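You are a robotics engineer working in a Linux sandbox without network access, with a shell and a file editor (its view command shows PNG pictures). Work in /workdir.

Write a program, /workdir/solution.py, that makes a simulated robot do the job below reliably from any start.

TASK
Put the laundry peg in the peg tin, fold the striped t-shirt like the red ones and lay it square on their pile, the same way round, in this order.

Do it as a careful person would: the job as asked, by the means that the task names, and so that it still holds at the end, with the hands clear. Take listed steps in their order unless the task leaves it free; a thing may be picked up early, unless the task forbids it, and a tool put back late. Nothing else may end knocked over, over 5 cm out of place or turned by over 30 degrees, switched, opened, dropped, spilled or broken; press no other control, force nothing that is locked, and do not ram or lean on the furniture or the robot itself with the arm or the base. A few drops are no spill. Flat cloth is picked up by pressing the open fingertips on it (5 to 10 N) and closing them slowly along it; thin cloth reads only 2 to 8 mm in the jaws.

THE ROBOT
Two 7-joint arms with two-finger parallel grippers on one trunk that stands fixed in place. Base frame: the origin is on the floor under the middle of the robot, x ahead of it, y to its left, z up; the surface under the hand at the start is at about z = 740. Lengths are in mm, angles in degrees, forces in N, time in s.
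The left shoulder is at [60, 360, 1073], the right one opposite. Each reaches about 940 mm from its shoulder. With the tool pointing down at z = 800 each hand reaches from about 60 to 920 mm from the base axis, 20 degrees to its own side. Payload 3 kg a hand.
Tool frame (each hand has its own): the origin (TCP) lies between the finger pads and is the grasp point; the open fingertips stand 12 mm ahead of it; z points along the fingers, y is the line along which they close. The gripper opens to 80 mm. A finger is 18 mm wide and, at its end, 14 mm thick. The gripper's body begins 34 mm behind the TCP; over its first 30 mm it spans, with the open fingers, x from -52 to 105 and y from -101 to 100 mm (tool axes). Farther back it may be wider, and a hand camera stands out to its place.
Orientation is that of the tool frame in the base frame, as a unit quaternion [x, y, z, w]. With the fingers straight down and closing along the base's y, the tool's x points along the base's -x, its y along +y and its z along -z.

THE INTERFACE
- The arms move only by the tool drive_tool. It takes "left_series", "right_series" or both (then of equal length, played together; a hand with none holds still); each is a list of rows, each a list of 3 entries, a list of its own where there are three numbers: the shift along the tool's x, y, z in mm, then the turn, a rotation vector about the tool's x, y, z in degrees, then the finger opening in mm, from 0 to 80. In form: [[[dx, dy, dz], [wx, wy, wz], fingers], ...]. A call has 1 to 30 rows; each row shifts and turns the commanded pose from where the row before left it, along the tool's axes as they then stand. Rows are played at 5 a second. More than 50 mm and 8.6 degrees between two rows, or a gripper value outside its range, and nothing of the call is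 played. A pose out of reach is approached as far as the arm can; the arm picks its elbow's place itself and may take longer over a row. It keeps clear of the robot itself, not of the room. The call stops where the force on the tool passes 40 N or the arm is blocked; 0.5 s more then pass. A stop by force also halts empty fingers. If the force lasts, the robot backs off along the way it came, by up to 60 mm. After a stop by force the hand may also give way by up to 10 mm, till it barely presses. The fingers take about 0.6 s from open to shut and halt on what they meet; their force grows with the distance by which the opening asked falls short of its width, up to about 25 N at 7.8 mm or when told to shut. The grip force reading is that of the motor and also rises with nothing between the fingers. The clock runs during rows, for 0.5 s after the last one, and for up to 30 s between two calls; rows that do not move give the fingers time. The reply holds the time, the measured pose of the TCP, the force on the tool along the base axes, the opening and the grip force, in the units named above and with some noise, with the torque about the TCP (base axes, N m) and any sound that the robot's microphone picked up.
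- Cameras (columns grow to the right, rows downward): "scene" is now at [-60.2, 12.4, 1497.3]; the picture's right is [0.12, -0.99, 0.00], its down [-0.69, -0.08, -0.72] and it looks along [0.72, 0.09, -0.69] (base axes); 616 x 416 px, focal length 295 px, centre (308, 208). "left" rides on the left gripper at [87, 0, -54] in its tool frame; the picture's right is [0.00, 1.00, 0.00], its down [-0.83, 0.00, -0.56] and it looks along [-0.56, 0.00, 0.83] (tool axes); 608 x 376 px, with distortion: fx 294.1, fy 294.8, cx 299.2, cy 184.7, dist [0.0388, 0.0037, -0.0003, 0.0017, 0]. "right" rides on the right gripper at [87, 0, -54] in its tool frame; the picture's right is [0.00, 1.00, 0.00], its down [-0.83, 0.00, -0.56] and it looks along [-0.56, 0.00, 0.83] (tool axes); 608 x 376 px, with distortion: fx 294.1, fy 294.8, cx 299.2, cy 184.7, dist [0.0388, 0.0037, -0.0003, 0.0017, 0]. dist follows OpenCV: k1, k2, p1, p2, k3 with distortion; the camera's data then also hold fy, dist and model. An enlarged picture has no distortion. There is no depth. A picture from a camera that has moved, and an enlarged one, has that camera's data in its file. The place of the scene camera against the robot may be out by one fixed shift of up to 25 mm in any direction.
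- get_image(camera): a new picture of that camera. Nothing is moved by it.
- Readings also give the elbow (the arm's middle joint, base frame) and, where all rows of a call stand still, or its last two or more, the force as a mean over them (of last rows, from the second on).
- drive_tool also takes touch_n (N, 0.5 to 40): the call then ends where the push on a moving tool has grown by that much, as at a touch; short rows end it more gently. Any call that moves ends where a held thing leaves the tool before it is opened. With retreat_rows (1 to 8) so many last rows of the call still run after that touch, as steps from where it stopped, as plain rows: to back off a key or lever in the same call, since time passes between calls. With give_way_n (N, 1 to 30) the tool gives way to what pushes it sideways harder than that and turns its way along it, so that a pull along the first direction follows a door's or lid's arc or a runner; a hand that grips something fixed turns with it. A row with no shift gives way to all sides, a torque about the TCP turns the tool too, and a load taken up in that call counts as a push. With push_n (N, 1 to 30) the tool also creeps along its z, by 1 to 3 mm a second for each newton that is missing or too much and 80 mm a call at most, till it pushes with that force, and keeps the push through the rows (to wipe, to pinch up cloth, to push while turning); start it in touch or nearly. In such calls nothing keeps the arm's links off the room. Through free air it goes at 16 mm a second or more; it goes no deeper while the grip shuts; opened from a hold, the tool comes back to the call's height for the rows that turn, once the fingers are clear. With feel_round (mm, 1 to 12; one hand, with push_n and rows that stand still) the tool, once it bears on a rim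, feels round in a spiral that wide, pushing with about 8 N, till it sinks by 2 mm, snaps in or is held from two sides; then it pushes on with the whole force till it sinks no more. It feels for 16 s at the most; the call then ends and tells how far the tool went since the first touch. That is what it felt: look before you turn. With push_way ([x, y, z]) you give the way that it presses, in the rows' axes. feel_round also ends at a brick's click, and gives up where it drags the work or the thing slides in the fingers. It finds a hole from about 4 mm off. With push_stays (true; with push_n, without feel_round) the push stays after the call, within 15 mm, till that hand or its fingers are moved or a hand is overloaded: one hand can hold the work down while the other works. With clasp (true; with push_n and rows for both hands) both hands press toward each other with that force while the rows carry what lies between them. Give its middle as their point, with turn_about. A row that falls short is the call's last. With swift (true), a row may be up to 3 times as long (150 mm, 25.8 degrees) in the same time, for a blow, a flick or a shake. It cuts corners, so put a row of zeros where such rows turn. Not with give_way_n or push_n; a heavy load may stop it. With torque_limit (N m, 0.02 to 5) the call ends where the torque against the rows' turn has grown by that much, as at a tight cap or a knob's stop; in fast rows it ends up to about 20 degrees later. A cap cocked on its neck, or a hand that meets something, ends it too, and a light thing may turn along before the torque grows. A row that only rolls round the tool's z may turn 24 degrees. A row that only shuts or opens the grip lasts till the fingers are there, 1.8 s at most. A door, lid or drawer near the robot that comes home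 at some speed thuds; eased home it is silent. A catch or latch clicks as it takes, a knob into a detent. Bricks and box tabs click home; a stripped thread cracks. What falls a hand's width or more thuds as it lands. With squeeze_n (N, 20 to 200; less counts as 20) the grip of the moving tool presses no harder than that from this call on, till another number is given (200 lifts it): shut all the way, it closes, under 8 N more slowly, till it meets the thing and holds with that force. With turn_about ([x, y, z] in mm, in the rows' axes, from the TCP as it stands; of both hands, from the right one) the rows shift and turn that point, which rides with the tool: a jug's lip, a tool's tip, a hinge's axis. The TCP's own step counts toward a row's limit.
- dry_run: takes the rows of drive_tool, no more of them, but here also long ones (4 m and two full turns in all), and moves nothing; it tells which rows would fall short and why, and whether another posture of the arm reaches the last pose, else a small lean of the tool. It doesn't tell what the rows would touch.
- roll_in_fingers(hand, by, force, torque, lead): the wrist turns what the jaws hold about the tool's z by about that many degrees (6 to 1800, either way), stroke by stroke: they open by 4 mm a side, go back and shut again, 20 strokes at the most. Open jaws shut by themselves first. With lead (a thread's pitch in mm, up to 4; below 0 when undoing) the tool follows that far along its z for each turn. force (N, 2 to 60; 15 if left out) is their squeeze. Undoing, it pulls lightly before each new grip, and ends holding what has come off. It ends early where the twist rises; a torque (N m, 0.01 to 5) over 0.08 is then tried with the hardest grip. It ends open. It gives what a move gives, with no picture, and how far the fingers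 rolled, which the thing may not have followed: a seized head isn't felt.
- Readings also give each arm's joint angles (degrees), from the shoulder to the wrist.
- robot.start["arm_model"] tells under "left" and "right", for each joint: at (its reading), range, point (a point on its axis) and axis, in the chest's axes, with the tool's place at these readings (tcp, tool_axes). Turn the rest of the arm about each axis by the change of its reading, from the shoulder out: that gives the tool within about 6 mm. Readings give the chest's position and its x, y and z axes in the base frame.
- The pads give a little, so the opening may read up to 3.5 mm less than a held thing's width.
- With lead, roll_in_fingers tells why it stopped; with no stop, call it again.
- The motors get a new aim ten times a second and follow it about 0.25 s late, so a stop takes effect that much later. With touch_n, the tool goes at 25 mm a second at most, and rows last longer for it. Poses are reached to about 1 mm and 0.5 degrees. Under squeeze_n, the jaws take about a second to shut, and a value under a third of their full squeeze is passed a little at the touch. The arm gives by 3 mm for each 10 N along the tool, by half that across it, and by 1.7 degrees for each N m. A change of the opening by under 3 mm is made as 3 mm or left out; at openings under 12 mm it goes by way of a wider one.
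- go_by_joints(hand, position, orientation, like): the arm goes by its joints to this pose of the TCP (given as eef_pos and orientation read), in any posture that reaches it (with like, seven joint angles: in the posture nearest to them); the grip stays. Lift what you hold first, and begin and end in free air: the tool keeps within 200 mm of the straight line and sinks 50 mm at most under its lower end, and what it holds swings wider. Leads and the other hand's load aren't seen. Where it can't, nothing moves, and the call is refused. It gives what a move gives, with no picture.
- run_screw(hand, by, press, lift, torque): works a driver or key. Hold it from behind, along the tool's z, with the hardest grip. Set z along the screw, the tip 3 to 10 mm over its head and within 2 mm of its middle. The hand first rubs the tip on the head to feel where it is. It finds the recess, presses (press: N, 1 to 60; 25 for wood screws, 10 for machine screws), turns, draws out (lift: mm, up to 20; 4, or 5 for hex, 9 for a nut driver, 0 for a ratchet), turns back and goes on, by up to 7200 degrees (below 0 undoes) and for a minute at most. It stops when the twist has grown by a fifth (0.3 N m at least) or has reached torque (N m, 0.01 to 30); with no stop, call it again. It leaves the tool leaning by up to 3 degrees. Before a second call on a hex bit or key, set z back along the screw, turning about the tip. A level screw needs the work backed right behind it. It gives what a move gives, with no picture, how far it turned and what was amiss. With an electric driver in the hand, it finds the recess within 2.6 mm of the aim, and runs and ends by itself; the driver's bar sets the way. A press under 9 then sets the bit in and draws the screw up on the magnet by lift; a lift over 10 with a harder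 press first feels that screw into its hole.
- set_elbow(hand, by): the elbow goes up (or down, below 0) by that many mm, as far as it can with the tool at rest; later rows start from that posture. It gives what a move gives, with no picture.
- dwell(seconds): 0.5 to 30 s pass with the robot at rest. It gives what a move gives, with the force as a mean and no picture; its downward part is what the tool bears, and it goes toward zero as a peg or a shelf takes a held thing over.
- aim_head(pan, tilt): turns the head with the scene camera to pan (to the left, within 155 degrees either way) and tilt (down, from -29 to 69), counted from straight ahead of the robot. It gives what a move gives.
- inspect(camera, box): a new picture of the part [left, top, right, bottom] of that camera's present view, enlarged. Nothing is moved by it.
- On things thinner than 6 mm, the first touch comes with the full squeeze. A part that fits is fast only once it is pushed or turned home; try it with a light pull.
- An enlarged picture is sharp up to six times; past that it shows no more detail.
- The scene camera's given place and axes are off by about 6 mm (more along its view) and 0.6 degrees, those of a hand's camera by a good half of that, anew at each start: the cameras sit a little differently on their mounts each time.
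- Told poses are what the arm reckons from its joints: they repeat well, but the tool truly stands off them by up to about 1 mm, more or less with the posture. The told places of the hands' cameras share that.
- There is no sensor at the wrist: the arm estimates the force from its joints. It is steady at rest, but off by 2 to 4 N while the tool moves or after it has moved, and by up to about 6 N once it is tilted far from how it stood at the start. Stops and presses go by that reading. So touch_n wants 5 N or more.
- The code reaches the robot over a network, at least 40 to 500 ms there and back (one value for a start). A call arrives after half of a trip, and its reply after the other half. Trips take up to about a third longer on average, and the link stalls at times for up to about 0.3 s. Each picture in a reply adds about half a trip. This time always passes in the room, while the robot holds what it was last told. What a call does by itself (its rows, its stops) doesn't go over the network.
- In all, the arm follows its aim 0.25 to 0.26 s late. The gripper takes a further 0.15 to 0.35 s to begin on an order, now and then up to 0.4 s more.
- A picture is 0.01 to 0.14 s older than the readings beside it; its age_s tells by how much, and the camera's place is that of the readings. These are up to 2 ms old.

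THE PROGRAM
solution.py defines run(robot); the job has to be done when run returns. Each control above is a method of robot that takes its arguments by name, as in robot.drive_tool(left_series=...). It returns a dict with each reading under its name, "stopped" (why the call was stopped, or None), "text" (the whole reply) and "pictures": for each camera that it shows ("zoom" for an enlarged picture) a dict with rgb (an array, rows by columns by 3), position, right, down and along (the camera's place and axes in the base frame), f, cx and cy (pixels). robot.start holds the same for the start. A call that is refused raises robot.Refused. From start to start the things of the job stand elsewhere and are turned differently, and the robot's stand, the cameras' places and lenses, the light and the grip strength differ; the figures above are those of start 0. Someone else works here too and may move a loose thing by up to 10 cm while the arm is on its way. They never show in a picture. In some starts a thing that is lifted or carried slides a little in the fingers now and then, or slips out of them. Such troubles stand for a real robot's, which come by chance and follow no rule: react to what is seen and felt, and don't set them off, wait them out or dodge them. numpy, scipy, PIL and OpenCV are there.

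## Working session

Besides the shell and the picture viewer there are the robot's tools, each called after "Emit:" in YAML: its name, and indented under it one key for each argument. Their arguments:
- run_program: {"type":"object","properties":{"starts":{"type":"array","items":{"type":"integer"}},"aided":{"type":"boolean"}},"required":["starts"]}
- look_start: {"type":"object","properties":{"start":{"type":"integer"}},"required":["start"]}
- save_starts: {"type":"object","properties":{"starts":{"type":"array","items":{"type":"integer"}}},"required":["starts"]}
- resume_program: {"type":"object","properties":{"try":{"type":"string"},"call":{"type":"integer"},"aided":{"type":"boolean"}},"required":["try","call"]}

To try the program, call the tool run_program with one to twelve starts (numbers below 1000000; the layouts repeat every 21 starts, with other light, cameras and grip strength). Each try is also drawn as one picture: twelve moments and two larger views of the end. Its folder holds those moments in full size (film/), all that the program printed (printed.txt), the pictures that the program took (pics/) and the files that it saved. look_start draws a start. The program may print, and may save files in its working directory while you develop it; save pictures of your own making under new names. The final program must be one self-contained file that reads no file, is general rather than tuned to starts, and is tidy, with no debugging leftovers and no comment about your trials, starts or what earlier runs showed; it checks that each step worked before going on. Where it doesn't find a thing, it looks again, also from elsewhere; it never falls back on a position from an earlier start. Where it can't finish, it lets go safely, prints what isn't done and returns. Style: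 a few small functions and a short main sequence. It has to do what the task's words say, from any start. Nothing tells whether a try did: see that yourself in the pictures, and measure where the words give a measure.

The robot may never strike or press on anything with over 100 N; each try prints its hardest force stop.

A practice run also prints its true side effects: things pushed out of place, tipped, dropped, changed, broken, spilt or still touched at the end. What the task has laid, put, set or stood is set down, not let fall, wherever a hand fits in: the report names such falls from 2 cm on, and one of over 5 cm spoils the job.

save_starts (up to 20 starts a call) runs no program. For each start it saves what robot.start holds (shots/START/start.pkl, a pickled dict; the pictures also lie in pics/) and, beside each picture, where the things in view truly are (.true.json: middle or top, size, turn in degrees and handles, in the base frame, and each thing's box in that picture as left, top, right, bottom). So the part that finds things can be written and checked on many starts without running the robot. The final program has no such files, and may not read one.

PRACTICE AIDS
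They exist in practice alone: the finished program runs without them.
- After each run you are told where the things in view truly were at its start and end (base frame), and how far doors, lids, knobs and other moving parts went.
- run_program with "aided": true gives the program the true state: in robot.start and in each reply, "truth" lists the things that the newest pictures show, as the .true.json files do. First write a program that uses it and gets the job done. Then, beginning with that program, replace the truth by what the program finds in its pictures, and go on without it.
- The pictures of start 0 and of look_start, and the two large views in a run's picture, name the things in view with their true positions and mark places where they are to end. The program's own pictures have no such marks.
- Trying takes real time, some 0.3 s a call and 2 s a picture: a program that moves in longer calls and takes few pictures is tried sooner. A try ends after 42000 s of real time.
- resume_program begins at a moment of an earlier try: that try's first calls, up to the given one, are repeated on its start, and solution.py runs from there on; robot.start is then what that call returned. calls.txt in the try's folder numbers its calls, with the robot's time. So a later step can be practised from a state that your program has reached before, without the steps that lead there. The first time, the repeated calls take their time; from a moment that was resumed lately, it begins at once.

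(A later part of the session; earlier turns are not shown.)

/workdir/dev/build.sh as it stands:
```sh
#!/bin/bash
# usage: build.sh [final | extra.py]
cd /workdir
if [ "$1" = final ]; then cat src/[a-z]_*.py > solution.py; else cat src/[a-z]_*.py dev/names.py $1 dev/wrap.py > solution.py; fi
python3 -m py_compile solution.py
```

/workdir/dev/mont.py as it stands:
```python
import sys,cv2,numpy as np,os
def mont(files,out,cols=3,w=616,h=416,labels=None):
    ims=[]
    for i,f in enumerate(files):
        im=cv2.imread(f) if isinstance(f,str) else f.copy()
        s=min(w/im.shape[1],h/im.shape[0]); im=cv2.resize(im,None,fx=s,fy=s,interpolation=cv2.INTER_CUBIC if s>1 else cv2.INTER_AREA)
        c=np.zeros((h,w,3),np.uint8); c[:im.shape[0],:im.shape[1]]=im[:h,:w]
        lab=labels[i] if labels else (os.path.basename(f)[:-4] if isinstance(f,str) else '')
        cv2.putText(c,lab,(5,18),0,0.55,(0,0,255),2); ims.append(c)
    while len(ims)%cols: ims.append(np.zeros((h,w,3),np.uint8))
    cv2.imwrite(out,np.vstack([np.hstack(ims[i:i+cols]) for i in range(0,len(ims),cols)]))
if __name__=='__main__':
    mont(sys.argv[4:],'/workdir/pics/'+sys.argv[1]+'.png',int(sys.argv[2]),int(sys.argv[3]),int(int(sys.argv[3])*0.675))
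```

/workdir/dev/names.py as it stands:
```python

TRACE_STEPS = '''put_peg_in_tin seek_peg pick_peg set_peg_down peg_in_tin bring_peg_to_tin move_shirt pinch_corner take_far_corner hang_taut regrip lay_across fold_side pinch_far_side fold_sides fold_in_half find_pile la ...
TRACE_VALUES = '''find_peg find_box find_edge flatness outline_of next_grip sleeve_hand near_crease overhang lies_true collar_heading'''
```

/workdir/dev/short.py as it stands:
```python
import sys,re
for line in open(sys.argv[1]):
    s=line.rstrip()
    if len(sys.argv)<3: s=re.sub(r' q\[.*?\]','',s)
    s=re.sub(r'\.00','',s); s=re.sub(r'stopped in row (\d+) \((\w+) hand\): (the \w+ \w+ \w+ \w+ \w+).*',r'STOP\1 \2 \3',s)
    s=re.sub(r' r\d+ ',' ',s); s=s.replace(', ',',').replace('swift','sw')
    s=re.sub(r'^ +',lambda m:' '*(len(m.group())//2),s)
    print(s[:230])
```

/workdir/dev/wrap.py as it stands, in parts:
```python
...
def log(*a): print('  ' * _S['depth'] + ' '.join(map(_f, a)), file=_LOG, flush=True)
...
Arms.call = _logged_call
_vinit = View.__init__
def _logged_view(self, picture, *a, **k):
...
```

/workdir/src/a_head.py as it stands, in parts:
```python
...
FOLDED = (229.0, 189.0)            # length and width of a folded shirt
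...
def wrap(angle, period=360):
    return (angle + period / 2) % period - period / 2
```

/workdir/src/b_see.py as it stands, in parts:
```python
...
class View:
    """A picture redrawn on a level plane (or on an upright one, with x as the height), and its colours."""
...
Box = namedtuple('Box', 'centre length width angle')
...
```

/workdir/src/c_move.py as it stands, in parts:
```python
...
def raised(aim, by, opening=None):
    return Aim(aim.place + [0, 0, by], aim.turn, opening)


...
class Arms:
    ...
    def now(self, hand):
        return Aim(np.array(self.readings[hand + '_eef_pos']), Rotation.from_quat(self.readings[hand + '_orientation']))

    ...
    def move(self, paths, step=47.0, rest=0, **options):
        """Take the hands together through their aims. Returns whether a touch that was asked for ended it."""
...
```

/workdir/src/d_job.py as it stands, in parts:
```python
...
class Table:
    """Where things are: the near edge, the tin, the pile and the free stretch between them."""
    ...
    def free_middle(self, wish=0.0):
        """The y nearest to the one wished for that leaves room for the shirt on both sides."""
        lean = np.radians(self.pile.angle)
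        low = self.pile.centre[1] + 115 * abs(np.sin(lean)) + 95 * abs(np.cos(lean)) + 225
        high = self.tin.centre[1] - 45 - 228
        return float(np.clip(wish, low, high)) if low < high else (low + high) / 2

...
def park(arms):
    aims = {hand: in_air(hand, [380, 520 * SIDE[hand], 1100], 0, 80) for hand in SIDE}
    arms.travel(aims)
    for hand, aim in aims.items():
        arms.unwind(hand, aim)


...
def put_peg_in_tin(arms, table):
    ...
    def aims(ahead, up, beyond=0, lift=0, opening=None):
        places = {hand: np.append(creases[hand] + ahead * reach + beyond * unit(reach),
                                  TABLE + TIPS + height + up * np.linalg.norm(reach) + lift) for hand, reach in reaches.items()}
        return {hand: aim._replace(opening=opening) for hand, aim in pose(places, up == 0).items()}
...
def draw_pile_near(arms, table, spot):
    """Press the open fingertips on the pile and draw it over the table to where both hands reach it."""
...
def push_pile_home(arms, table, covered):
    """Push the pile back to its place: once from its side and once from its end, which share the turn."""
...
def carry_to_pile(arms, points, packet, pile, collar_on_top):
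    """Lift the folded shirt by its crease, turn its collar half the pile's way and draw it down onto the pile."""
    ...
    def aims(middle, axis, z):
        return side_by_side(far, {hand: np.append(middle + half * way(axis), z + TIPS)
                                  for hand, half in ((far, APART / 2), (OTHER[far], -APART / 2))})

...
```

```bash
cd /workdir; python3 - <<'E'
def sub(path, old, new):
    s=open(path).read(); assert s.count(old)==1,(path,old[:60],s.count(old)); open(path,'w').write(s.replace(old,new))
sub('dev/wrap.py',"_vinit = View.__init__","""_move = Arms.move
def _checked_move(self, paths, *a, **k):
    r = _move(self, paths, *a, **k)
    for h, p in paths.items():
        p = p if isinstance(p, Aim) else p[-1]; n = self.now(h)
        d, t = np.linalg.norm(p.place - n.place), np.degrees((p.turn.inv() * n.turn).magnitude())
        if not r and 'push_n' not in k and (d > 8 or t > 5): log('SHORT', h, round(d), round(t), p.place)
    return r
Arms.move = _checked_move
_vinit = View.__init__""")
E
cat > dev/e11.py <<'E'

import os
LIMIT = 260
_N = int(os.getcwd().split('start')[-1].split('_')[0]) if 'start' in os.getcwd() else 0
def reds():
    return [(np.round(t['centre'][:2]).astype(int).tolist(), int(wrap(t['yaw'] + 90, 180))) for t in _S['truth'] or [] if t['name'].startswith('folded')]
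def _pinch(self, aims, opening, height=10, inward=None):
    self.move({hand: [raised(aim, z, 0) for z in (85, 65)] for hand, aim in aims.items()})
def _carry(self, paths, **options):
    for leg in range(len(paths['left'])): self.move({h: p[leg] for h, p in paths.items()}, step=30)
def dev_run(robot):
    global PUSH
    arms = Arms(robot)
    try:
        table = Table(arms); put_peg_in_tin(arms, table); table.middle = table.free_middle()
        Arms.pinch, Arms.carry = _pinch, _carry
        for k, PUSH in enumerate([(18, 0, 15.5), (18, 0, 15.5), (0, 0, 15)]):
            packet = Box(np.array([min(table.edge + 112, 660), table.middle + 100]), *FOLDED, 90)
            draw_pile_near(arms, table, np.array([min(table.edge + 122, 650), min(-240, packet.centre[1] - packet.length / 2 - 175)]))
            print('home', np.round(np.hstack(table.home)), 'near', np.round(np.hstack(table.pile)), reds())
            if k < 2:
                points = packet.centre + np.stack(np.meshgrid(np.arange(-94, 95, 4), np.arange(-114, 115, 4)), -1).reshape(-1, 2)
                carry_to_pile(arms, points, packet, table.pile, k == 0)
            push_pile_home(arms, table, False)
            print('  back', PUSH, np.round(np.hstack(table.pile)), reds())
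    except Trouble as trouble:
        print('Not done:', trouble)
    park(arms)
E
dev/build.sh dev/e11.py; python3 dev/fake.py 1
```

```text
home [ 838. -436.  229.  189.  -28.] near [ 642. -240.  229.  189.   10.] []
Not done: the pile is not in view
sim time 106.5
{'push_pile': (555, 755)}
```

Emit:
run_program:
  starts: [106,108,110,111,113,115,117,119,122,123,124,125]
  aided: true

```text
start 106: the program ran to its end; ended at 248 s after 123 calls; force stops 0; side effects: yd tee on the floor; picture: runs/021_start106/film.png
truly, at the start (base frame, mm): laundry peg middle [690.0, -282.0, 748.0], turned -3.0 degrees; tin top [740.0, 250.0, 744.0], turned 0.0 degrees; striped t-shirt middle [721.0, -50.0, 762.0], its own corners (two of the hem, then the upper outer ends) [[670.0, -72.0, 743.0], [725.0, -44.0, 742.0], [752.0, -112.0, 741.0], [679.0, 66.0, 742.0]], the middle of its top edge [767.0, -15.0, 742.0], 22% lying open; peg tin middle [740.0, 250.0, 757.0], turned 0.0 degrees
truly, at the end (base frame, mm): laundry peg middle [722.0, 249.0, 752.0], turned 0.0 degrees; tin top [740.0, 250.0, 744.0], turned 0.0 degrees; striped t-shirt middle [472.0, -209.0, 15.0], its own corners (two of the hem, then the upper outer ends) [[533.0, -400.0, 9.0], [526.0, -219.0, 18.0], [353.0, -175.0, 37.0], [603.0, -95.0, 9.0]], the middle of its top edge [433.0, -109.0, 5.0], 41% lying open
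home [ 825. -437.  229.  189.   12.] near [ 637. -242.  229.  189.   10.] [([645, -240], 11), ([645, -231], 8)]
  back (18, 0, 15.5) [ 818. -443.  229.  189.   14.] [([826, -440], 13), ([827, -432], 11)]
home [ 825. -437.  229.  189.   12.] near [ 638. -240.  229.  189.    8.] [([643, -239], 9), ([645, -231], 7)]
  back (18, 0, 15.5) [ 820. -451.  229.  189.   16.] [([826, -448], 15), ([829, -442], 14)]
home [ 825. -437.  229.  189.   12.] near [ 637. -238.  229.  189.    8.] [([641, -238], 9), ([646, -231], 7)]
  back (0, 0, 15) [ 813. -434.  229.  189.   12.] [([818, -432], 11), ([824, -426], 10)]
sim time 248.3

start 108: the program ran to its end; ended at 231 s after 120 calls; force stops 2, the hardest at 75 N; side effects: none; picture: runs/021_start108/film.png
truly, at the start (base frame, mm): laundry peg middle [604.0, -82.0, 748.0], turned 130.0 degrees; tin top [740.0, 350.0, 744.0], turned 0.0 degrees; striped t-shirt middle [737.0, 79.0, 762.0], its own corners (two of the hem, then the upper outer ends) [[695.0, 44.0, 743.0], [740.0, 86.0, 742.0], [785.0, 28.0, 741.0], [665.0, 179.0, 742.0]], the middle of its top edge [773.0, 125.0, 742.0], 22% lying open; peg tin middle [740.0, 350.0, 757.0], turned 0.0 degrees
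truly, at the end (base frame, mm): laundry peg middle [722.0, 352.0, 752.0], turned -179.0 degrees; tin top [740.0, 350.0, 744.0], turned 0.0 degrees; striped t-shirt middle [737.0, 79.0, 762.0], its own corners (two of the hem, then the upper outer ends) [[695.0, 44.0, 743.0], [740.0, 86.0, 742.0], [785.0, 28.0, 741.0], [665.0, 179.0, 742.0]], the middle of its top edge [773.0, 125.0, 742.0], 22% lying open
home [ 871. -393.  229.  189.  -28.] near [ 641. -248.  229.  189.    6.] [([637, -243], 6), ([637, -236], 4)]
pile: stopped in row 10 (right hand): the force on the tool passed its limit at 75 N (the readings are from after the stop); the commanded pose is now the measured one
  back (18, 0, 15.5) [ 877. -399.  229.  189.  -26.] [([873, -394], -25), ([873, -387], -28)]
home [ 871. -393.  229.  189.  -28.] near [ 641. -247.  229.  189.    7.] [([634, -242], 7), ([637, -235], 4)]
pile: stopped in row 7 (right hand): the force on the tool passed its limit at 40 N (the readings are from after the stop); the commanded pose is now the measured one
  back (18, 0, 15.5) [ 878. -399.  229.  189.  -27.] [([870, -393], -26), ([872, -388], -29)]
home [ 871. -393.  229.  189.  -28.] near [ 640. -247.  229.  189.    7.] [([631, -243], 8), ([636, -236], 4)]
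  back (0, 0, 15) [ 873. -401.  229.  189.  -27.] [([865, -394], -27), ([868, -389], -29)]
sim time 231.0

start 110: the program ran to its end; ended at 261 s after 123 calls; force stops 1, the hardest at 40 N; side effects: yd pile was pushed out of place; picture: runs/021_start110/film.png
truly, at the start (base frame, mm): laundry peg middle [833.0, -293.0, 748.0], turned 168.0 degrees; tin top [790.0, 200.0, 744.0], turned 0.0 degrees; striped t-shirt middle [782.0, -69.0, 762.0], its own corners (two of the hem, then the upper outer ends) [[728.0, -84.0, 743.0], [787.0, -64.0, 742.0], [804.0, -136.0, 741.0], [758.0, 51.0, 742.0]], the middle of its top edge [833.0, -43.0, 742.0], 22% lying open; peg tin middle [790.0, 200.0, 757.0], turned 0.0 degrees; folded red t-shirt middle [788.0, -536.0, 771.0], turned -81.0 degrees; folded red t-shirt middle [788.0, -527.0, 750.0], turned -83.0 degrees
truly, at the end (base frame, mm): laundry peg middle [773.0, 200.0, 752.0], turned 180.0 degrees; tin top [790.0, 200.0, 744.0], turned 0.0 degrees; striped t-shirt middle [1047.0, -418.0, 760.0], its own corners (two of the hem, then the upper outer ends) [[1008.0, -427.0, 741.0], [1053.0, -411.0, 742.0], [1084.0, -483.0, 741.0], [990.0, -307.0, 742.0]], the middle of its top edge [1089.0, -381.0, 742.0], 20% lying open
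home [ 786. -533.  229.  189.    8.] near [ 670. -262.  229.  189.   10.] [([654, -268], 11), ([654, -260], 8)]
  back (18, 0, 15.5) [ 788. -532.  229.  189.   11.] [([788, -534], 11), ([790, -528], 8)]
home [ 786. -533.  229.  189.    8.] near [ 661. -286.  229.  189.   95.] [([651, -268], 10), ([662, -284], 7)]
pile: stopped in row 8 (right hand): the force on the tool passed its limit at 40 N (the readings are from after the stop); the commanded pose is now the measured one
Not done: the pile is not back in its place
sim time 261.0

start 111: the program ran to its end; ended at 137 s after 86 calls; force stops 3, the hardest at 62 N; side effects: yd pile was pushed out of place; picture: runs/021_start111/film.png
truly, at the start (base frame, mm): laundry peg middle [717.0, -52.0, 748.0], turned 0.0 degrees; tin top [790.0, 400.0, 744.0], turned 0.0 degrees; striped t-shirt middle [731.0, 33.0, 763.0], its own corners (two of the hem, then the upper outer ends) [[673.0, 31.0, 742.0], [737.0, 36.0, 742.0], [735.0, -38.0, 751.0], [736.0, 157.0, 741.0]], the middle of its top edge [787.0, 46.0, 742.0], 22% lying open; folded red t-shirt middle [754.0, -357.0, 771.0], turned -104.0 degrees; folded red t-shirt middle [752.0, -355.0, 750.0], turned -106.0 degrees; peg tin middle [790.0, 400.0, 757.0], turned 0.0 degrees
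truly, at the end (base frame, mm): laundry peg middle [771.0, 399.0, 752.0], turned 0.0 degrees; tin top [790.0, 400.0, 744.0], turned 0.0 degrees; striped t-shirt middle [724.0, 82.0, 771.0], its own corners (two of the hem, then the upper outer ends) [[690.0, 93.0, 762.0], [729.0, 116.0, 741.0], [774.0, 14.0, 741.0], [759.0, 140.0, 778.0]], the middle of its top edge [806.0, 141.0, 756.0], 16% lying open
home [ 758. -355.  229.  189.  -13.] near [ 675. -238.  229.  189.    9.] [([648, -245], 10), ([647, -235], 7)]
pile: stopped in row 3 (right hand): the force on the tool passed its limit at 62 N (the readings are from after the stop); the commanded pose is now the measured one
pile: stopped in row 3 (right hand): the force on the tool passed its limit at 50 N (the readings are from after the stop); the commanded pose is now the measured one
pile: stopped in row 3 (right hand): the force on the tool passed its limit at 54 N (the readings are from after the stop); the commanded pose is now the measured one
Not done: the pile is not back in its place
sim time 137.3

start 113: the program ran to its end; ended at 184 s after 101 calls; force stops 1, the hardest at 40 N; side effects: none; picture: runs/021_start113/film.png
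truly, at the start (base frame, mm): laundry peg middle [830.0, -319.0, 748.0], turned -166.0 degrees; tin top [740.0, 150.0, 744.0], turned 0.0 degrees; striped t-shirt middle [753.0, -155.0, 762.0], its own corners (two of the hem, then the upper outer ends) [[704.0, -182.0, 743.0], [756.0, -149.0, 742.0], [790.0, -214.0, 741.0], [699.0, -44.0, 742.0]], the middle of its top edge [795.0, -116.0, 742.0], 22% lying open; peg tin middle [740.0, 150.0, 757.0], turned 0.0 degrees; folded red t-shirt middle [774.0, -601.0, 771.0], turned -56.0 degrees; folded red t-shirt middle [769.0, -602.0, 750.0], turned -59.0 degrees
truly, at the end (base frame, mm): laundry peg middle [722.0, 147.0, 752.0], turned -180.0 degrees; tin top [740.0, 150.0, 744.0], turned 0.0 degrees; striped t-shirt middle [743.0, -409.0, 757.0], its own corners (two of the hem, then the upper outer ends) [[743.0, -483.0, 742.0], [736.0, -404.0, 741.0], [816.0, -376.0, 741.0], [611.0, -414.0, 742.0]], the middle of its top edge [721.0, -335.0, 742.0], 25% lying open
home [ 775. -593.  229.  189.   34.] near [ 638. -317.  229.  189.    9.] [([637, -325], 9), ([637, -316], 7)]
  back (18, 0, 15.5) [ 778. -586.  229.  189.   36.] [([778, -594], 35), ([775, -596], 34)]
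home [ 775. -593.  229.  189.   34.] near [ 643. -317.  229.  189.    8.] [([641, -324], 9), ([641, -316], 7)]
Not done: stopped in row 2 (right hand): the force on the tool passed its limit at 40 N (the readings are from after the stop); the commanded pose is now the measured one
sim time 184.2

start 115: the program ran to its end; ended at 154 s after 84 calls; force stops 2, the hardest at 65 N; side effects: none; picture: runs/021_start115/film.png
truly, at the start (base frame, mm): laundry peg middle [578.0, -137.0, 748.0], turned 104.0 degrees; tin top [740.0, 300.0, 744.0], turned 0.0 degrees; striped t-shirt middle [762.0, -1.0, 762.0], its own corners (two of the hem, then the upper outer ends) [[725.0, -43.0, 743.0], [763.0, 6.0, 742.0], [817.0, -45.0, 741.0], [675.0, 87.0, 742.0]], the middle of its top edge [790.0, 50.0, 742.0], 22% lying open; peg tin middle [740.0, 300.0, 757.0], turned 0.0 degrees; folded red t-shirt middle [842.0, -396.0, 771.0], turned -92.0 degrees; folded red t-shirt middle [841.0, -395.0, 750.0], turned -95.0 degrees
truly, at the end (base frame, mm): laundry peg middle [721.0, 300.0, 752.0], turned -180.0 degrees; tin top [740.0, 300.0, 744.0], turned 0.0 degrees; striped t-shirt middle [762.0, -1.0, 762.0], its own corners (two of the hem, then the upper outer ends) [[725.0, -43.0, 743.0], [763.0, 6.0, 742.0], [817.0, -45.0, 741.0], [675.0, 87.0, 742.0]], the middle of its top edge [790.0, 50.0, 742.0], 22% lying open
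peg: it slipped out of the fingers
home [ 841. -397.  229.  189.   -1.] near [ 644. -241.  229.  189.    9.] [([643, -240], 9), ([643, -231], 7)]
pile: stopped in row 4 (right hand): the force on the tool passed its limit at 40 N (the readings are from after the stop); the commanded pose is now the measured one
pile: stopped in row 8 (right hand): the force on the tool passed its limit at 65 N (the readings are from after the stop); the commanded pose is now the measured one
Not done: the pile is not back in its place
sim time 153.4

start 117: the program ran to its end; ended at 203 s after 112 calls; force stops 2, the hardest at 40 N; side effects: yd tin was pushed out of place; picture: runs/021_start117/film.png
truly, at the start (base frame, mm): laundry peg middle [746.0, -308.0, 748.0], turned -165.0 degrees; tin top [740.0, 150.0, 744.0], turned 0.0 degrees; striped t-shirt middle [686.0, -159.0, 762.0], its own corners (two of the hem, then the upper outer ends) [[635.0, -182.0, 743.0], [690.0, -154.0, 742.0], [717.0, -222.0, 741.0], [644.0, -44.0, 742.0]], the middle of its top edge [732.0, -125.0, 742.0], 22% lying open; peg tin middle [740.0, 150.0, 757.0], turned 0.0 degrees
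truly, at the end (base frame, mm): tin top [705.0, -192.0, 749.0], turned 83.0 degrees; striped t-shirt middle [761.0, -247.0, 768.0], its own corners (two of the hem, then the upper outer ends) [[658.0, -203.0, 803.0], [654.0, -252.0, 756.0], [753.0, -330.0, 741.0], [725.0, -224.0, 741.0]], the middle of its top edge [792.0, -195.0, 742.0], 21% lying open
peg: stopped in row 7 (right hand): the force on the tool passed its limit at 40 N (the readings are from after the stop); the commanded pose is now the measured one
peg: the fingers took no cloth
peg: stopped in row 7 (right hand): the force on the tool passed its limit at 40 N (the readings are from after the stop); the commanded pose is now the measured one
Not done: the peg is not in the tin
sim time 202.5

start 119: the program ran to its end; ended at 131 s after 72 calls; force stops 3, the hardest at 78 N; side effects: yd pile was pushed out of place; picture: runs/021_start119/film.png
truly, at the start (base frame, mm): laundry peg middle [621.0, -143.0, 748.0], turned 26.0 degrees; tin top [740.0, 350.0, 744.0], turned 0.0 degrees; striped t-shirt middle [722.0, 32.0, 762.0], its own corners (two of the hem, then the upper outer ends) [[673.0, 5.0, 743.0], [726.0, 38.0, 742.0], [759.0, -28.0, 741.0], [672.0, 144.0, 742.0]], the middle of its top edge [766.0, 69.0, 742.0], 22% lying open; peg tin middle [740.0, 350.0, 757.0], turned 0.0 degrees; folded red t-shirt middle [767.0, -380.0, 771.0], turned -90.0 degrees; folded red t-shirt middle [766.0, -378.0, 750.0], turned -92.0 degrees
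truly, at the end (base frame, mm): laundry peg middle [738.0, 348.0, 752.0], turned -4.0 degrees; tin top [740.0, 350.0, 744.0], turned 0.0 degrees; striped t-shirt middle [722.0, 32.0, 762.0], its own corners (two of the hem, then the upper outer ends) [[673.0, 5.0, 743.0], [726.0, 38.0, 742.0], [759.0, -28.0, 741.0], [672.0, 144.0, 742.0]], the middle of its top edge [766.0, 69.0, 742.0], 22% lying open
home [ 765. -381.  229.  189.    0.] near [ 641. -243.  229.  189.   11.] [([641, -242], 11), ([641, -233], 8)]
pile: stopped in row 4 (right hand): the force on the tool passed its limit at 78 N (the readings are from after the stop); the commanded pose is now the measured one
pile: stopped in row 3 (right hand): the force on the tool passed its limit at 75 N (the readings are from after the stop); the commanded pose is now the measured one
pile: stopped in row 7 (right hand): the force on the tool passed its limit at 63 N (the readings are from after the stop); the commanded pose is now the measured one
Not done: the pile is not back in its place
sim time 131.2

start 122: the program ran to its end; ended at 249 s after 137 calls; force stops 2, the hardest at 66 N; side effects: none; picture: runs/021_start122/film.png
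truly, at the start (base frame, mm): laundry peg middle [765.0, -309.0, 748.0], turned 48.0 degrees; tin top [740.0, 250.0, 744.0], turned 0.0 degrees; striped t-shirt middle [777.0, -112.0, 762.0], its own corners (two of the hem, then the upper outer ends) [[726.0, -133.0, 743.0], [782.0, -106.0, 742.0], [807.0, -175.0, 741.0], [738.0, 5.0, 742.0]], the middle of its top edge [825.0, -79.0, 742.0], 22% lying open; peg tin middle [740.0, 250.0, 757.0], turned 0.0 degrees; folded red t-shirt middle [783.0, -502.0, 771.0], turned -118.0 degrees; folded red t-shirt middle [782.0, -494.0, 750.0], turned -121.0 degrees
truly, at the end (base frame, mm): laundry peg middle [722.0, 251.0, 752.0], turned 0.0 degrees; tin top [740.0, 250.0, 744.0], turned 0.0 degrees; striped t-shirt middle [691.0, -303.0, 757.0], its own corners (two of the hem, then the upper outer ends) [[689.0, -238.0, 742.0], [686.0, -315.0, 741.0], [607.0, -317.0, 744.0], [814.0, -306.0, 742.0]], the middle of its top edge [710.0, -371.0, 747.0], 23% lying open
home [ 784. -498.  229.  189.  -28.] near [ 653. -241.  229.  189.    8.] [([648, -247], 8), ([656, -244], 5)]
pile: stopped in row 4 (right hand): the force on the tool passed its limit at 45 N (the readings are from after the stop); the commanded pose is now the measured one
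  back (18, 0, 15.5) [ 784. -496.  229.  189.  -26.] [([778, -498], -26), ([782, -496], -27)]
home [ 784. -498.  229.  189.  -28.] near [ 645. -243.  229.  189.   10.] [([640, -248], 10), ([648, -241], 9)]
pile: stopped in row 2 (right hand): the force on the tool passed its limit at 66 N (the readings are from after the stop); the commanded pose is now the measured one
  back (18, 0, 15.5) [ 791. -504.  229.  189.  -27.] [([786, -507], -27), ([779, -502], -26)]
home [ 784. -498.  229.  189.  -28.] near [ 639. -240.  229.  189.    8.] [([641, -246], 9), ([638, -243], 10)]
  back (0, 0, 15) [ 778. -508.  229.  189.  -26.] [([776, -511], -26), ([774, -506], -26)]
sim time 248.6

start 123: the program ran to its end; ended at 10 s after 11 calls; force stops 0; side effects: none; picture: runs/021_start123/film.png
truly, at the start (base frame, mm): laundry peg middle [371.0, -471.0, 748.0], turned -157.0 degrees; tin top [806.0, -240.0, 744.0], turned -45.0 degrees; striped t-shirt middle [599.0, -465.0, 762.0], its own corners (two of the hem, then the upper outer ends) [[555.0, -432.0, 743.0], [606.0, -466.0, 742.0], [560.0, -523.0, 741.0], [680.0, -373.0, 742.0]], the middle of its top edge [652.0, -489.0, 742.0], 22% lying open; folded red t-shirt middle [430.0, -761.0, 771.0], turned -164.0 degrees; peg tin middle [806.0, -240.0, 757.0], turned -45.0 degrees; folded red t-shirt middle [435.0, -753.0, 750.0], turned -167.0 degrees
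truly, at the end (base frame, mm): laundry peg middle [371.0, -471.0, 748.0], turned -157.0 degrees; tin top [806.0, -240.0, 744.0], turned -45.0 degrees; striped t-shirt middle [599.0, -465.0, 762.0], its own corners (two of the hem, then the upper outer ends) [[555.0, -432.0, 743.0], [606.0, -466.0, 742.0], [560.0, -523.0, 741.0], [680.0, -373.0, 742.0]], the middle of its top edge [652.0, -489.0, 742.0], 22% lying open; folded red t-shirt middle [430.0, -761.0, 771.0], turned -164.0 degrees; folded red t-shirt middle [435.0, -753.0, 750.0], turned -167.0 degrees
Not done: the tin or the pile is not in view
sim time 9.5

start 124: the program ran to its end; ended at 188 s after 95 calls; force stops 1, the hardest at 40 N; side effects: none; picture: runs/021_start124/film.png
truly, at the start (base frame, mm): laundry peg middle [657.0, -74.0, 748.0], turned 5.0 degrees; tin top [740.0, 400.0, 744.0], turned 0.0 degrees; striped t-shirt middle [781.0, 111.0, 762.0], its own corners (two of the hem, then the upper outer ends) [[728.0, 96.0, 743.0], [786.0, 116.0, 742.0], [804.0, 45.0, 741.0], [755.0, 232.0, 742.0]], the middle of its top edge [832.0, 139.0, 742.0], 22% lying open; folded red t-shirt middle [712.0, -268.0, 771.0], turned -89.0 degrees; folded red t-shirt middle [711.0, -266.0, 750.0], turned -92.0 degrees; peg tin middle [740.0, 400.0, 757.0], turned 0.0 degrees
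truly, at the end (base frame, mm): laundry peg middle [721.0, 401.0, 752.0], turned 0.0 degrees; tin top [740.0, 400.0, 744.0], turned 0.0 degrees; striped t-shirt middle [781.0, 111.0, 762.0], its own corners (two of the hem, then the upper outer ends) [[728.0, 96.0, 743.0], [786.0, 116.0, 742.0], [804.0, 45.0, 741.0], [755.0, 232.0, 742.0]], the middle of its top edge [832.0, 139.0, 742.0], 22% lying open
home [ 715. -269.  229.  189.    0.] near [ 640. -242.  229.  189.   10.] [([639, -241], 10), ([638, -231], 7)]
  back (18, 0, 15.5) [ 719. -272.  229.  189.    4.] [([717, -271], 3), ([718, -267], 0)]
home [ 715. -269.  229.  189.    0.] near [ 641. -240.  229.  189.   10.] [([638, -239], 10), ([640, -230], 7)]
  back (18, 0, 15.5) [ 718. -272.  229.  189.    4.] [([715, -271], 3), ([717, -267], 0)]
Not done: stopped in row 4 (right hand): the force on the tool passed its limit at 40 N (the readings are from after the stop); the commanded pose is now the measured one
sim time 187.7

start 125: the program ran to its end; ended at 127 s after 72 calls; force stops 3, the hardest at 43 N; side effects: yd pile was pushed out of place; picture: runs/021_start125/film.png
truly, at the start (base frame, mm): laundry peg middle [577.0, -176.0, 748.0], turned 148.0 degrees; tin top [740.0, 250.0, 744.0], turned 0.0 degrees; striped t-shirt middle [798.0, -119.0, 762.0], its own corners (two of the hem, then the upper outer ends) [[749.0, -144.0, 743.0], [802.0, -112.0, 742.0], [834.0, -179.0, 741.0], [749.0, -6.0, 742.0]], the middle of its top edge [842.0, -81.0, 742.0], 22% lying open; peg tin middle [740.0, 250.0, 757.0], turned 0.0 degrees
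truly, at the end (base frame, mm): laundry peg middle [722.0, 249.0, 752.0], turned 180.0 degrees; tin top [740.0, 250.0, 744.0], turned 0.0 degrees; striped t-shirt middle [797.0, -113.0, 762.0], its own corners (two of the hem, then the upper outer ends) [[745.0, -132.0, 743.0], [803.0, -109.0, 742.0], [831.0, -179.0, 741.0], [756.0, 2.0, 741.0]], the middle of its top edge [844.0, -81.0, 742.0], 22% lying open; folded red t-shirt middle [669.0, -468.0, 771.0], turned -101.0 degrees
home [ 722. -481.  229.  189.  -18.] near [ 638. -238.  229.  189.    7.] [([641, -241], 8), ([641, -233], 5)]
pile: stopped in row 6 (right hand): the force on the tool passed its limit at 43 N (the readings are from after the stop); the commanded pose is now the measured one
pile: stopped in row 4 (right hand): the force on the tool passed its limit at 40 N (the readings are from after the stop); the commanded pose is now the measured one
pile: stopped in row 3 (right hand): the force on the tool passed its limit at 40 N (the readings are from after the stop); the commanded pose is now the measured one
Not done: the pile is not back in its place
sim time 126.4
```

```bash
cd /workdir; for n in 108 115 119 125 122 111 124 113; do echo == $n; python3 dev/short.py runs/021_start$n/log.txt | grep -B3 "STOP" | grep -v "^--" | cut -c1-150; done; grep -c SHORT runs/021_*/log.txt
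```

```text
== 108
 > push_pile . ([643.3,-331.5],229,189,-2.80) 0 236.10 -24.80
  #54 t93.9 sw R[486,-323,785] F[1,0,1] w79.9 g0
  #55 t95.0 R[489,-325,756] F[0,-1,1] w79.9 g0
  #56 t97.5 R[595,-316,755] F[1,0,1] w79.9 g0 STOP10 right the force on the tool passed
 > push_pile . ([644.6,-333.2],229,189,-2.17) 0 234.33 -25.43
  #92 t175.0 sw R[488,-328,786] F[0,-1,0] w79.9 g0
  #93 t176.1 R[491,-327,756] F[0,0,1] w79.9 g0
  #94 t178.1 R[562,-322,755] F[0,-1,1] w79.9 g0 STOP7 right the force on the tool passed
== 115
  < find_box ([720.5,299.2],94.50,85.50,0)
  > set_peg_down . left [720.5,299.2] 744 -0
   #32 t44.6 L[722,299,801] F[1,-1,0] w12.2 g40
   #33 t47.4 touch_n L[720,300,760] F[1,-2,0] w12.2 g40 STOP1 left the force on the tool changed
 > push_pile . ([663.8,-401.6],229,189,4.26) 0 177.48 -5.73
  #65 t120.7 sw R[507,-412,786] F[-1,0,2] w80.0 g0
  #66 t121.8 R[510,-413,756] F[0,-1,1] w80.0 g0
  #67 t123.2 R[538,-412,755] F[-1,-1,1] w80.0 g0 STOP4 right the force on the tool passed
 > push_pile . ([668.5,-403.4],229,189,6.07) 0 172.81 -7.51
  #71 t130.8 sw R[513,-420,786] F[0,0,2] w80.0 g0
  #72 t131.9 R[515,-419,756] F[0,-1,2] w80.0 g0
  #73 t134.2 R[600,-407,755] F[0,0,0] w80.0 g0 STOP8 right the force on the tool passed
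== 119
  < find_box ([716.2,346.7],93,81,0)
  > set_peg_down . left [716.2,346.7] 744 0
   #21 t29.7 L[716,347,801] F[2,0,0] w12.3 g31
   #22 t31.2 touch_n L[716,347,790] F[1,0,0] w12.4 g31 STOP1 left the force on the tool changed
 > push_pile . ([660.8,-385.4],229,189,4.79) 0 104.67 -4.79
  #54 t101.9 sw R[505,-398,786] F[0,-2,-2] w80.0 g0
  #55 t103.1 R[506,-397,755] F[1,-2,2] w80.0 g0
  #56 t104.7 R[537,-396,755] F[-1,-2,3] w80.0 g0 STOP4 right the force on the tool passed
 > push_pile . ([664.5,-388.4],229,189,5.95) 0 101.25 -5.82
  #60 t111.9 sw R[510,-405,785] F[3,-2,-2] w80.0 g0
  #61 t113.1 R[511,-404,756] F[2,-4,1] w80.0 g0
  #62 t114.5 R[534,-403,755] F[0,-3,0] w80.0 g0 STOP3 right the force on the tool passed
 > push_pile . ([664.6,-388.6],229,189,5.95) 0 101.12 -5.81
  #66 t121.5 sw R[509,-406,786] F[2,-1,-1] w80.0 g0
  #67 t122.7 R[511,-404,755] F[3,-1,0] w80.0 g0
  #68 t124.9 R[578,-394,755] F[1,-3,0] w80.0 g0 STOP7 right the force on the tool passed
== 125
 > push_pile . ([631.1,-457.5],229,189,-10.71) 0 93.99 -7.72
  #54 t97.7 sw R[477,-429,784] F[0,0,1] w80.0 g0
  #55 t98.9 R[479,-428,757] F[0,-1,1] w80.0 g0
  #56 t100.8 R[544,-435,755] F[0,0,1] w80.0 g0 STOP6 right the force on the tool passed
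 > push_pile . ([666.7,-466.8],229,189,-10.62) 0 57.27 -7.81
  #60 t108.0 sw R[512,-438,786] F[0,-1,1] w80.0 g0
  #61 t109.2 R[515,-439,756] F[0,0,1] w80.0 g0
  #62 t110.7 R[543,-442,755] F[0,0,0] w80.0 g0 STOP4 right the force on the tool passed
 > push_pile . ([667.5,-467.5],229,189,-9.66) 0 56.34 -8.77
  #66 t117.8 sw R[514,-442,784] F[0,0,2] w80.0 g0
  #67 t119.0 R[516,-442,756] F[1,-1,2] w80.0 g0
  #68 t120.3 R[533,-446,755] F[0,0,1] w80.0 g0 STOP3 right the force on the tool passed
== 122
  < find_box ([717.8,250.2],96,81,0)
  > set_peg_down . left [717.8,250.2] 744 -0
   #35 t44.3 L[718,250,800] F[1,-1,-1] w12.2 g33
   #36 t45.7 touch_n L[717,250,790] F[1,0,-1] w12.2 g33 STOP1 left the force on the tool changed
 > push_pile . ([645.1,-447.3],229,189,-12.58) 0 148.05 -15.07
  #67 t106.1 sw R[491,-413,787] F[0,-1,2] w80.1 g0
  #68 t107.1 R[495,-413,756] F[0,1,1] w80.1 g0
  #69 t108.4 R[524,-419,754] F[0,0,1] w80.1 g0 STOP4 right the force on the tool passed
 > push_pile . ([641.4,-447.2],229,189,-11.70) 0 151.55 -15.95
  #105 t187.7 sw R[488,-414,788] F[-1,-2,3] w80.1 g0
  #106 t188.7 R[484,-417,758] F[-20,2,15] w80.1 g0
  #107 t189.6 R[482,-416,758] F[-11,5,4] w79.8 g0 STOP2 right the force on the tool passed
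== 111
  < find_box ([769.0,399.0],94.50,81,0)
  > set_peg_down . left [769.0,399.0] 744 0
   #34 t49.2 L[770,399,801] F[0,-1,0] w12.6 g23
   #35 t51.8 touch_n L[768,399,761] F[1,-1,1] w12.6 g23 STOP1 left the force on the tool changed
 > push_pile . ([680.4,-343.2],229,189,-3.64) 0 77.94 -9.80
  #68 t112.6 sw R[524,-333,785] F[0,0,0] w80.1 g0
  #69 t113.6 R[525,-333,755] F[-5,-2,2] w79.8 g0
  #70 t114.8 R[536,-332,760] F[-1,-1,3] w79.8 g0 STOP3 right the force on the tool passed
 > push_pile . ([687.1,-350.8],229,189,-3.58) 0 70.82 -9
  #74 t121.2 sw R[531,-341,785] F[-2,-1,-2] w80.1 g0
  #75 t122.2 R[529,-341,755] F[-10,-1,3] w79.5 g0
  #76 t123.3 R[530,-341,753] F[-6,0,1] w79.8 g0 STOP3 right the force on the tool passed
 > push_pile . ([689.9,-353.4],229,189,-2.20) 0 67.97 -10
  #80 t129.6 sw R[533,-348,786] F[-1,-1,1] w80.1 g0
  #81 t130.6 R[531,-347,755] F[-14,-1,4] w80.1 g0
  #82 t131.7 R[531,-347,751] F[-4,-1,0] w79.5 g0 STOP3 right the force on the tool passed
== 124
 < find_pile ([718.2,-271.9],229,189,3.58)
> draw_pile_near . . [639.6,-240.0]
 #93 t183.8 sw R[719,-272,798] F[1,2,0] w79.9 g0
 #94 t185.4 push_n R[719,-271,791] F[1,0,2] w79.9 g0 STOP4 right the force on the tool passed
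 !  draw_pile_near STOP4 right the force on the tool passed
== 113
  < find_box ([725.2,147.5],102,88.50,0)
  > set_peg_down . left [725.2,147.5] 744 0
   #35 t46.4 L[725,147,801] F[-2,0,-1] w12.0 g35
   #36 t48.9 touch_n L[725,147,762] F[0,0,1] w12.0 g35 STOP1 left the force on the tool changed
 < push_pile ([749.7,-608.8],229,189,31.73)
 > push_pile . ([749.7,-608.8],229,189,31.73) 0 29.67 2.29
  #99 t181.1 sw R[618,-691,786] F[-1,-1,1] w80.1 g0
  #100 t182.3 R[616,-689,756] F[1,0,3] w80.1 g0 STOP2 right the force on the tool passed
  !  push_pile STOP2 right the force on the tool passed
 !  push_pile_home STOP2 right the force on the tool passed
runs/021_start106/log.txt:6
runs/021_start108/log.txt:3
runs/021_start110/log.txt:25
runs/021_start111/log.txt:1
runs/021_start113/log.txt:1
runs/021_start115/log.txt:1
runs/021_start117/log.txt:2
runs/021_start119/log.txt:1
runs/021_start122/log.txt:9
runs/021_start123/log.txt:0
runs/021_start124/log.txt:2
runs/021_start125/log.txt:1
```

```bash
cd /workdir; grep -B1 SHORT runs/021_start{106,108,110,113,119}/log.txt | cut -c1-260 | head -60; python3 dev/short.py runs/021_start117/log.txt | grep -v truth | cut -c1-170 | head -90
```

```text
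runs/021_start106/log.txt-  #45 t70.8 r309 R[634,-241,888] F[0,1,-2] w79.9 g0 q[6,21,6,119,-3,40,4] 
runs/021_start106/log.txt:  SHORT right 10 1 [637.4, -243.3, 897.4]
--
runs/021_start106/log.txt-  #76 t140.8 r833 R[635,-240,889] F[0,1,0] w79.9 g0 q[39,24,-28,119,16,41,-9] 
runs/021_start106/log.txt:  SHORT right 9 0 [638.5, -241.9, 897.2]
--
runs/021_start106/log.txt-    #97 t189.1 r989 R[621,-105,765] F[-3,0,20] w79.9 g0 q[50,45,-23,106,0,38,114] 
runs/021_start106/log.txt:    SHORT right 9 1 [619.0, -106.7, 755.5]
runs/021_start106/log.txt-    #98 t193.4 r1164 R[658,-356,764] F[-1,11,31] w79.9 g0 q[34,44,-30,116,6,24,86] 
runs/021_start106/log.txt:    SHORT right 10 1 [656.4, -361.4, 755.5]
runs/021_start106/log.txt-    #99 t196.6 r1214 swift R[649,-332,890] F[2,1,0] w79.9 g0 q[6,22,-3,118,1,42,-43] 
runs/021_start106/log.txt:    SHORT right 17 1 [650.1, -327.0, 905.5]
--
runs/021_start106/log.txt-  #109 t218.8 r1449 R[634,-240,890] F[-1,2,-1] w79.9 g0 q[39,24,-28,119,16,41,-9] 
runs/021_start106/log.txt:  SHORT right 9 0 [637.7, -242.6, 897.4]
--
runs/021_start108/log.txt-  #31 t44.0 r183 R[640,-245,888] F[1,1,1] w79.9 g0 q[24,22,-13,119,9,40,-5] 
runs/021_start108/log.txt:  SHORT right 10 1 [644.1, -245.7, 897.6]
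--
runs/021_start108/log.txt-  #69 t123.3 r471 R[642,-243,890] F[2,1,1] w79.9 g0 q[-2,22,14,118,-7,40,6] 
runs/021_start108/log.txt:  SHORT right 9 1 [645.4, -243.1, 897.6]
--
runs/021_start108/log.txt-  #107 t204.9 r727 R[642,-244,889] F[0,0,2] w79.9 g0 q[5,22,6,118,-2,39,2] 
runs/021_start108/log.txt:  SHORT right 10 1 [645.4, -244.3, 897.6]
--
runs/021_start110/log.txt-  #45 t78.2 r306 R[650,-262,888] F[0,1,-2] w79.9 g0 q[7,23,3,117,-2,40,0] 
runs/021_start110/log.txt:  SHORT right 10 0 [654.2, -265.0, 896.8]
--
runs/021_start110/log.txt-  #76 t152.8 r593 R[649,-263,888] F[-1,0,-2] w79.6 g0 q[18,23,-9,117,5,41,-5] 
runs/021_start110/log.txt:  SHORT right 9 0 [653.0, -265.4, 896.7]
--
runs/021_start110/log.txt-  #86 t176.4 r645 L[706,-99,1021] F[4,1,2] w0.0 g30 q[-7,76,88,66,-73,78,-122] R[600,-159,1020] F[-3,-1,-2] w0.0 g30 q[102,68,-99,126,84,74,119] 
runs/021_start110/log.txt:  SHORT right 26 27 [573.9, -158.3, 1019.0]
runs/021_start110/log.txt:  SHORT left 49 27 [723.3, -144.1, 1019.0]
runs/021_start110/log.txt-  #87 t177.6 r649 L[705,-99,1021] F[3,1,2] w0.0 g30 q[-7,76,88,65,-73,78,-122] R[599,-158,1019] F[-4,2,-2] w0.0 g30 q[100,74,-101,126,88,79,119] 
runs/021_start110/log.txt:  SHORT right 61 27 [577.1, -191.2, 972.0]
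runs/021_start110/log.txt:  SHORT left 94 28 [726.4, -176.9, 972.0]
runs/021_start110/log.txt-  #88 t178.7 r652 L[707,-107,1014] F[5,-2,1] w0.0 g30 q[-6,76,87,66,-74,76,-122] R[598,-165,1011] F[-7,3,-3] w0.0 g30 q[100,79,-102,127,92,83,118] 
runs/021_start110/log.txt:  SHORT right 172 27 [585.9, -284.2, 887.5]
runs/021_start110/log.txt:  SHORT left 208 49 [735.2, -270.0, 887.5]
runs/021_start110/log.txt-  #89 t180.0 r655 L[706,-111,1010] F[2,-1,0] w0.0 g30 q[-7,76,87,67,-75,74,-122] R[598,-185,993] F[-2,2,-1] w0.0 g30 q[98,79,-100,128,94,82,118] 
runs/021_start110/log.txt:  SHORT right 233 26 [592.2, -350.4, 830.0]
runs/021_start110/log.txt:  SHORT left 291 41 [741.5, -336.2, 830.0]
runs/021_start110/log.txt-  #90 t181.2 r659 L[711,-146,984] F[9,-6,-1] w0.0 g30 q[0,80,86,60,-80,73,-125] R[596,-218,961] F[-10,9,-1] w0.0 g30 q[96,79,-96,132,98,80,116] 
runs/021_start110/log.txt:  SHORT right 224 27 [595.5, -385.3, 812.0]
runs/021_start110/log.txt:  SHORT left 285 36 [744.9, -371.1, 812.0]
runs/021_start110/log.txt-  #91 t182.7 r662 L[721,-200,941] F[10,-3,-2] w20.1 g0 q[14,84,82,43,-83,66,-134] R[592,-279,909] F[-12,5,-2] w20.1 g0 q[90,77,-90,136,106,79,113] 
runs/021_start110/log.txt:  SHORT right 137 16 [598.4, -415.1, 924.0]
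runs/021_start110/log.txt:  SHORT left 203 39 [747.7, -400.9, 924.0]
--
runs/021_start110/log.txt-  #93 t187.6 r673 swift L[561,202,1047] F[0,0,0] w79.6 g0 q[-61,99,113,122,-76,99,-209] R[488,-465,1033] F[0,2,0] w79.9 g0 q[71,66,-110,133,66,101,16] 
runs/021_start110/log.txt:  SHORT left 369 89 [380.0, 520.0, 1100.0]
runs/021_start110/log.txt:  SHORT right 138 82 [380.0, -520.0, 1100.0]
--
runs/021_start110/log.txt-    #103 t222.5 r973 swift R[730,-406,894] F[1,2,0] w79.9 g0 q[0,34,-4,96,4,53,-51] 
runs/021_start110/log.txt:    SHORT right 13 3 [728.8, -400.0, 905.5]
--
runs/021_start110/log.txt-    #112 t242.3 r1122 swift R[808,-552,1032] F[0,1,0] w79.9 g0 q[-4,64,-34,28,29,97,-32] 
runs/021_start110/log.txt:    SHORT right 330 156 [1027.1, -541.9, 785.5]
runs/021_start110/log.txt-    #113 t243.7 r1126 R[810,-551,1028] F[0,1,-2] w79.9 g0 q[-6,65,-34,25,29,97,-34] 
#1 t2.1 sw L[380,520,1099] F[0,1,0] w79.9 g0 R[380,-520,1100] F[0,1,0] w79.9 g0
#2 t3.5 pan tilt
 view v01_
< find_box ([745.5,156.9],140.92,81.20,1.91)
< find_box ([840.5,-601.9],249.29,206.51,7.59)
< find_edge 487.50
#5 t7.1 sw L[471,334,1020] F[1,1,-1] w79.9 g0 R[632,-116,1204] F[0,0,-1] w79.9 g0
 view v02_
< find_edge 516.10
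> put_peg_in_tin . .
 > seek_peg . .
  #7 t10.2 sw L[380,520,1100] F[0,1,0] w79.9 g0 R[378,-519,1102] F[0,1,-1] w79.9 g0
   view v03_seek_peg
  #9 t13.4 sw L[470,334,1020] F[1,2,-2] w79.9 g0 R[653,-117,1198] F[0,1,-1] w79.9 g0
   view v04_seek_peg
  < find_peg ([740.3,-310.8],79.39,20.33,15.95)
 < seek_peg ([740.3,-310.8],79.39,20.33,15.95)
 > pick_peg . . right ([740.3,-310.8],79.39,20.33,15.95)
  #11 t16.0 sw L[470,334,1020] F[2,2,-1] w79.9 g0 R[730,-315,968] F[0,1,0] w79.9 g0
   view v05_pick_peg
  < find_peg ([741.6,-309.9],79.50,13.64,14.74)
  #13 t18.0 sw L[470,334,1020] F[0,1,-1] w79.9 g0 R[754,-306,856] F[-1,1,0] w79.9 g0
   view v06_pick_peg
  < find_peg ([741.8,-308.8],79.27,13.66,14.53)
  #15 t20.4 R[742,-309,784] F[0,1,0] w46.1 g0
  #16 t22.4 touch_n R[742,-308,756] F[0,0,-1] w46.1 g0
  #17 t24.1 R[741,-309,785] F[0,1,0] w12.5 g23
 #18 t27.1 R[564,-177,851] F[0,0,0] w12.5 g23
 > set_peg_down . right [564.1,-176.1] 740 -60
  #19 t28.4 R[564,-175,796] F[0,0,1] w12.5 g24
  #20 t30.9 touch_n R[565,-176,756] F[0,-1,1] w12.5 g23
  #21 t32.8 R[564,-177,855] F[0,0,-1] w26.4 g0
 > seek_peg . .
  #22 t35.0 sw L[379,520,1100] F[2,1,0] w79.9 g0 R[381,-522,1098] F[0,1,-1] w79.4 g0
  #23 t37.0 hand position orientation like
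   view v07_seek_peg
  #25 t40.2 sw L[470,334,1019] F[0,1,1] w79.9 g0 R[652,-117,1199] F[0,0,-1] w79.4 g0
   view v08_seek_peg
  < find_peg ([561.7,-181.6],81.37,15.38,-60.26)
 < seek_peg ([561.7,-181.6],81.37,15.38,-60.26)
 > pick_peg . . left ([561.7,-181.6],81.37,15.38,-60.26)
  #27 t43.7 sw L[557,-173,969] F[0,-1,0] w79.9 g0 R[471,-520,1019] F[0,1,0] w79.4 g0
   view v09_pick_peg
  < find_peg ([567.1,-179.8],80.79,14.72,-61.19)
  #29 t45.7 sw L[574,-190,855] F[1,2,1] w79.9 g0 R[470,-520,1020] F[0,0,-2] w79.4 g0
   view v10_pick_peg
  < find_peg ([567.6,-179.7],82.06,14.55,-59.93)
  #31 t48.1 L[567,-180,784] F[0,0,-1] w46.1 g0
  #32 t50.1 touch_n L[568,-180,757] F[-1,1,1] w46.1 g0
  #33 t52.3 L[568,-180,786] F[1,1,0] w12.0 g23
 > bring_peg_to_tin . .
  #34 t53.6 L[567,-180,875] F[0,1,-2] w12.0 g23
  #35 t56.2 L[695,155,920] F[1,1,0] w12.0 g23
   view v11_bring_peg_to_tin
  #37 t58.3 L[721,155,850] F[0,1,-2] w12.0 g23
   view v12_bring_peg_to_tin
  > set_peg_down . left [745.5,156.9] 744 1.91
   #39 t60.1 L[746,158,800] F[0,0,0] w12.0 g23
   #40 t62.5 touch_n L[746,157,775] F[0,2,1] w12.0 g23 STOP1 left the force on the tool changed
   #41 t64.4 L[744,157,859] F[1,0,0] w25.9 g0
 > peg_in_tin . .
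  #42 t66.2 sw L[746,157,903] F[1,0,0] w79.9 g0
   view v13_peg_in_tin
 < peg_in_tin False
 > seek_peg . .
  #44 t69.2 sw L[380,519,1099] F[1,1,0] w79.9 g0 R[380,-520,1099] F[0,1,-1] w79.4 g0
  #45 t71.3 hand position orientation like
   view v14_seek_peg
  #47 t74.4 sw L[471,333,1020] F[0,1,0] w79.9 g0 R[653,-117,1202] F[0,0,0] w79.4 g0
   view v15_seek_peg
 > peg_in_tin . .
  #49 t77.1 sw L[744,157,902] F[2,2,0] w79.9 g0
   view v16_peg_in_tin
 < peg_in_tin False
 > move_shirt . . 3.89
  > pinch_corner . .
   #51 t79.7 sw L[471,334,1020] F[2,3,-1] w79.9 g0 R[652,-116,1199] F[0,-1,0] w79.4 g0
    view v17_pinch_corner
   #53 t82.8 sw R[471,-520,1019] F[-1,-1,-1] w79.4 g0
   #54 t85.8 sw L[682,165,772] F[1,2,1] w35.5 g0
   #55 t89.9 push_n L[683,164,760] F[1,0,7] w12.0 g22
  < pinch_corner left
  #56 t95.5 L[681,5,806] F[2,1,-2] w11.3 g21
  #57 t97.6 L[681,5,917] F[1,1,-1] w39.1 g0
 > seek_peg . .
  #58 t100.1 sw L[380,521,1099] F[0,2,0] w79.7 g0 R[380,-520,1100] F[0,1,-2] w79.4 g0
   view v18_seek_peg
  #60 t103.4 sw L[470,334,1020] F[1,1,-1] w79.7 g0 R[651,-115,1198] F[0,0,0] w79.4 g0
   view v19_seek_peg
 > peg_in_tin . .
```

```bash
cd /workdir; d=runs/021_start117; python3 dev/mont.py m 4 480 $d/v01_.png $d/v02_.png $d/v11*.png $d/v12*.png $d/v13*.png $d/v17*.png runs/021_start119/film/09*.png runs/021_start119/film/11*.png runs/021_start111/v0[3-7]*.png runs/021_start110/v2[0-2]*.png
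```

```text
[ WARN:0@0.102] global loadsave.cpp:275 findDecoder imread_('runs/021_start110/v2[0-2]*.png'): can't open/read file: check file path/integrity
Traceback (most recent call last):
  File "/workdir/dev/mont.py", line 13, in <module>
    mont(sys.argv[4:],'/workdir/pics/'+sys.argv[1]+'.png',int(sys.argv[2]),int(sys.argv[3]),int(int(sys.argv[3])*0.675))
    ~~~~^^^^^^^^^^^^^^^^^^^^^^^^^^^^^^^^^^^^^^^^^^^^^^^^^^^^^^^^^^^^^^^^^^^^^^^^^^^^^^^^^^^^^^^^^^^^^^^^^^^^^^^^^^^^^^^^
  File "/workdir/dev/mont.py", line 6, in mont
    s=min(w/im.shape[1],h/im.shape[0]); im=cv2.resize(im,None,fx=s,fy=s,interpolation=cv2.INTER_CUBIC if s>1 else cv2.INTER_AREA)
            ^^^^^^^^
AttributeError: 'NoneType' object has no attribute 'shape'
```

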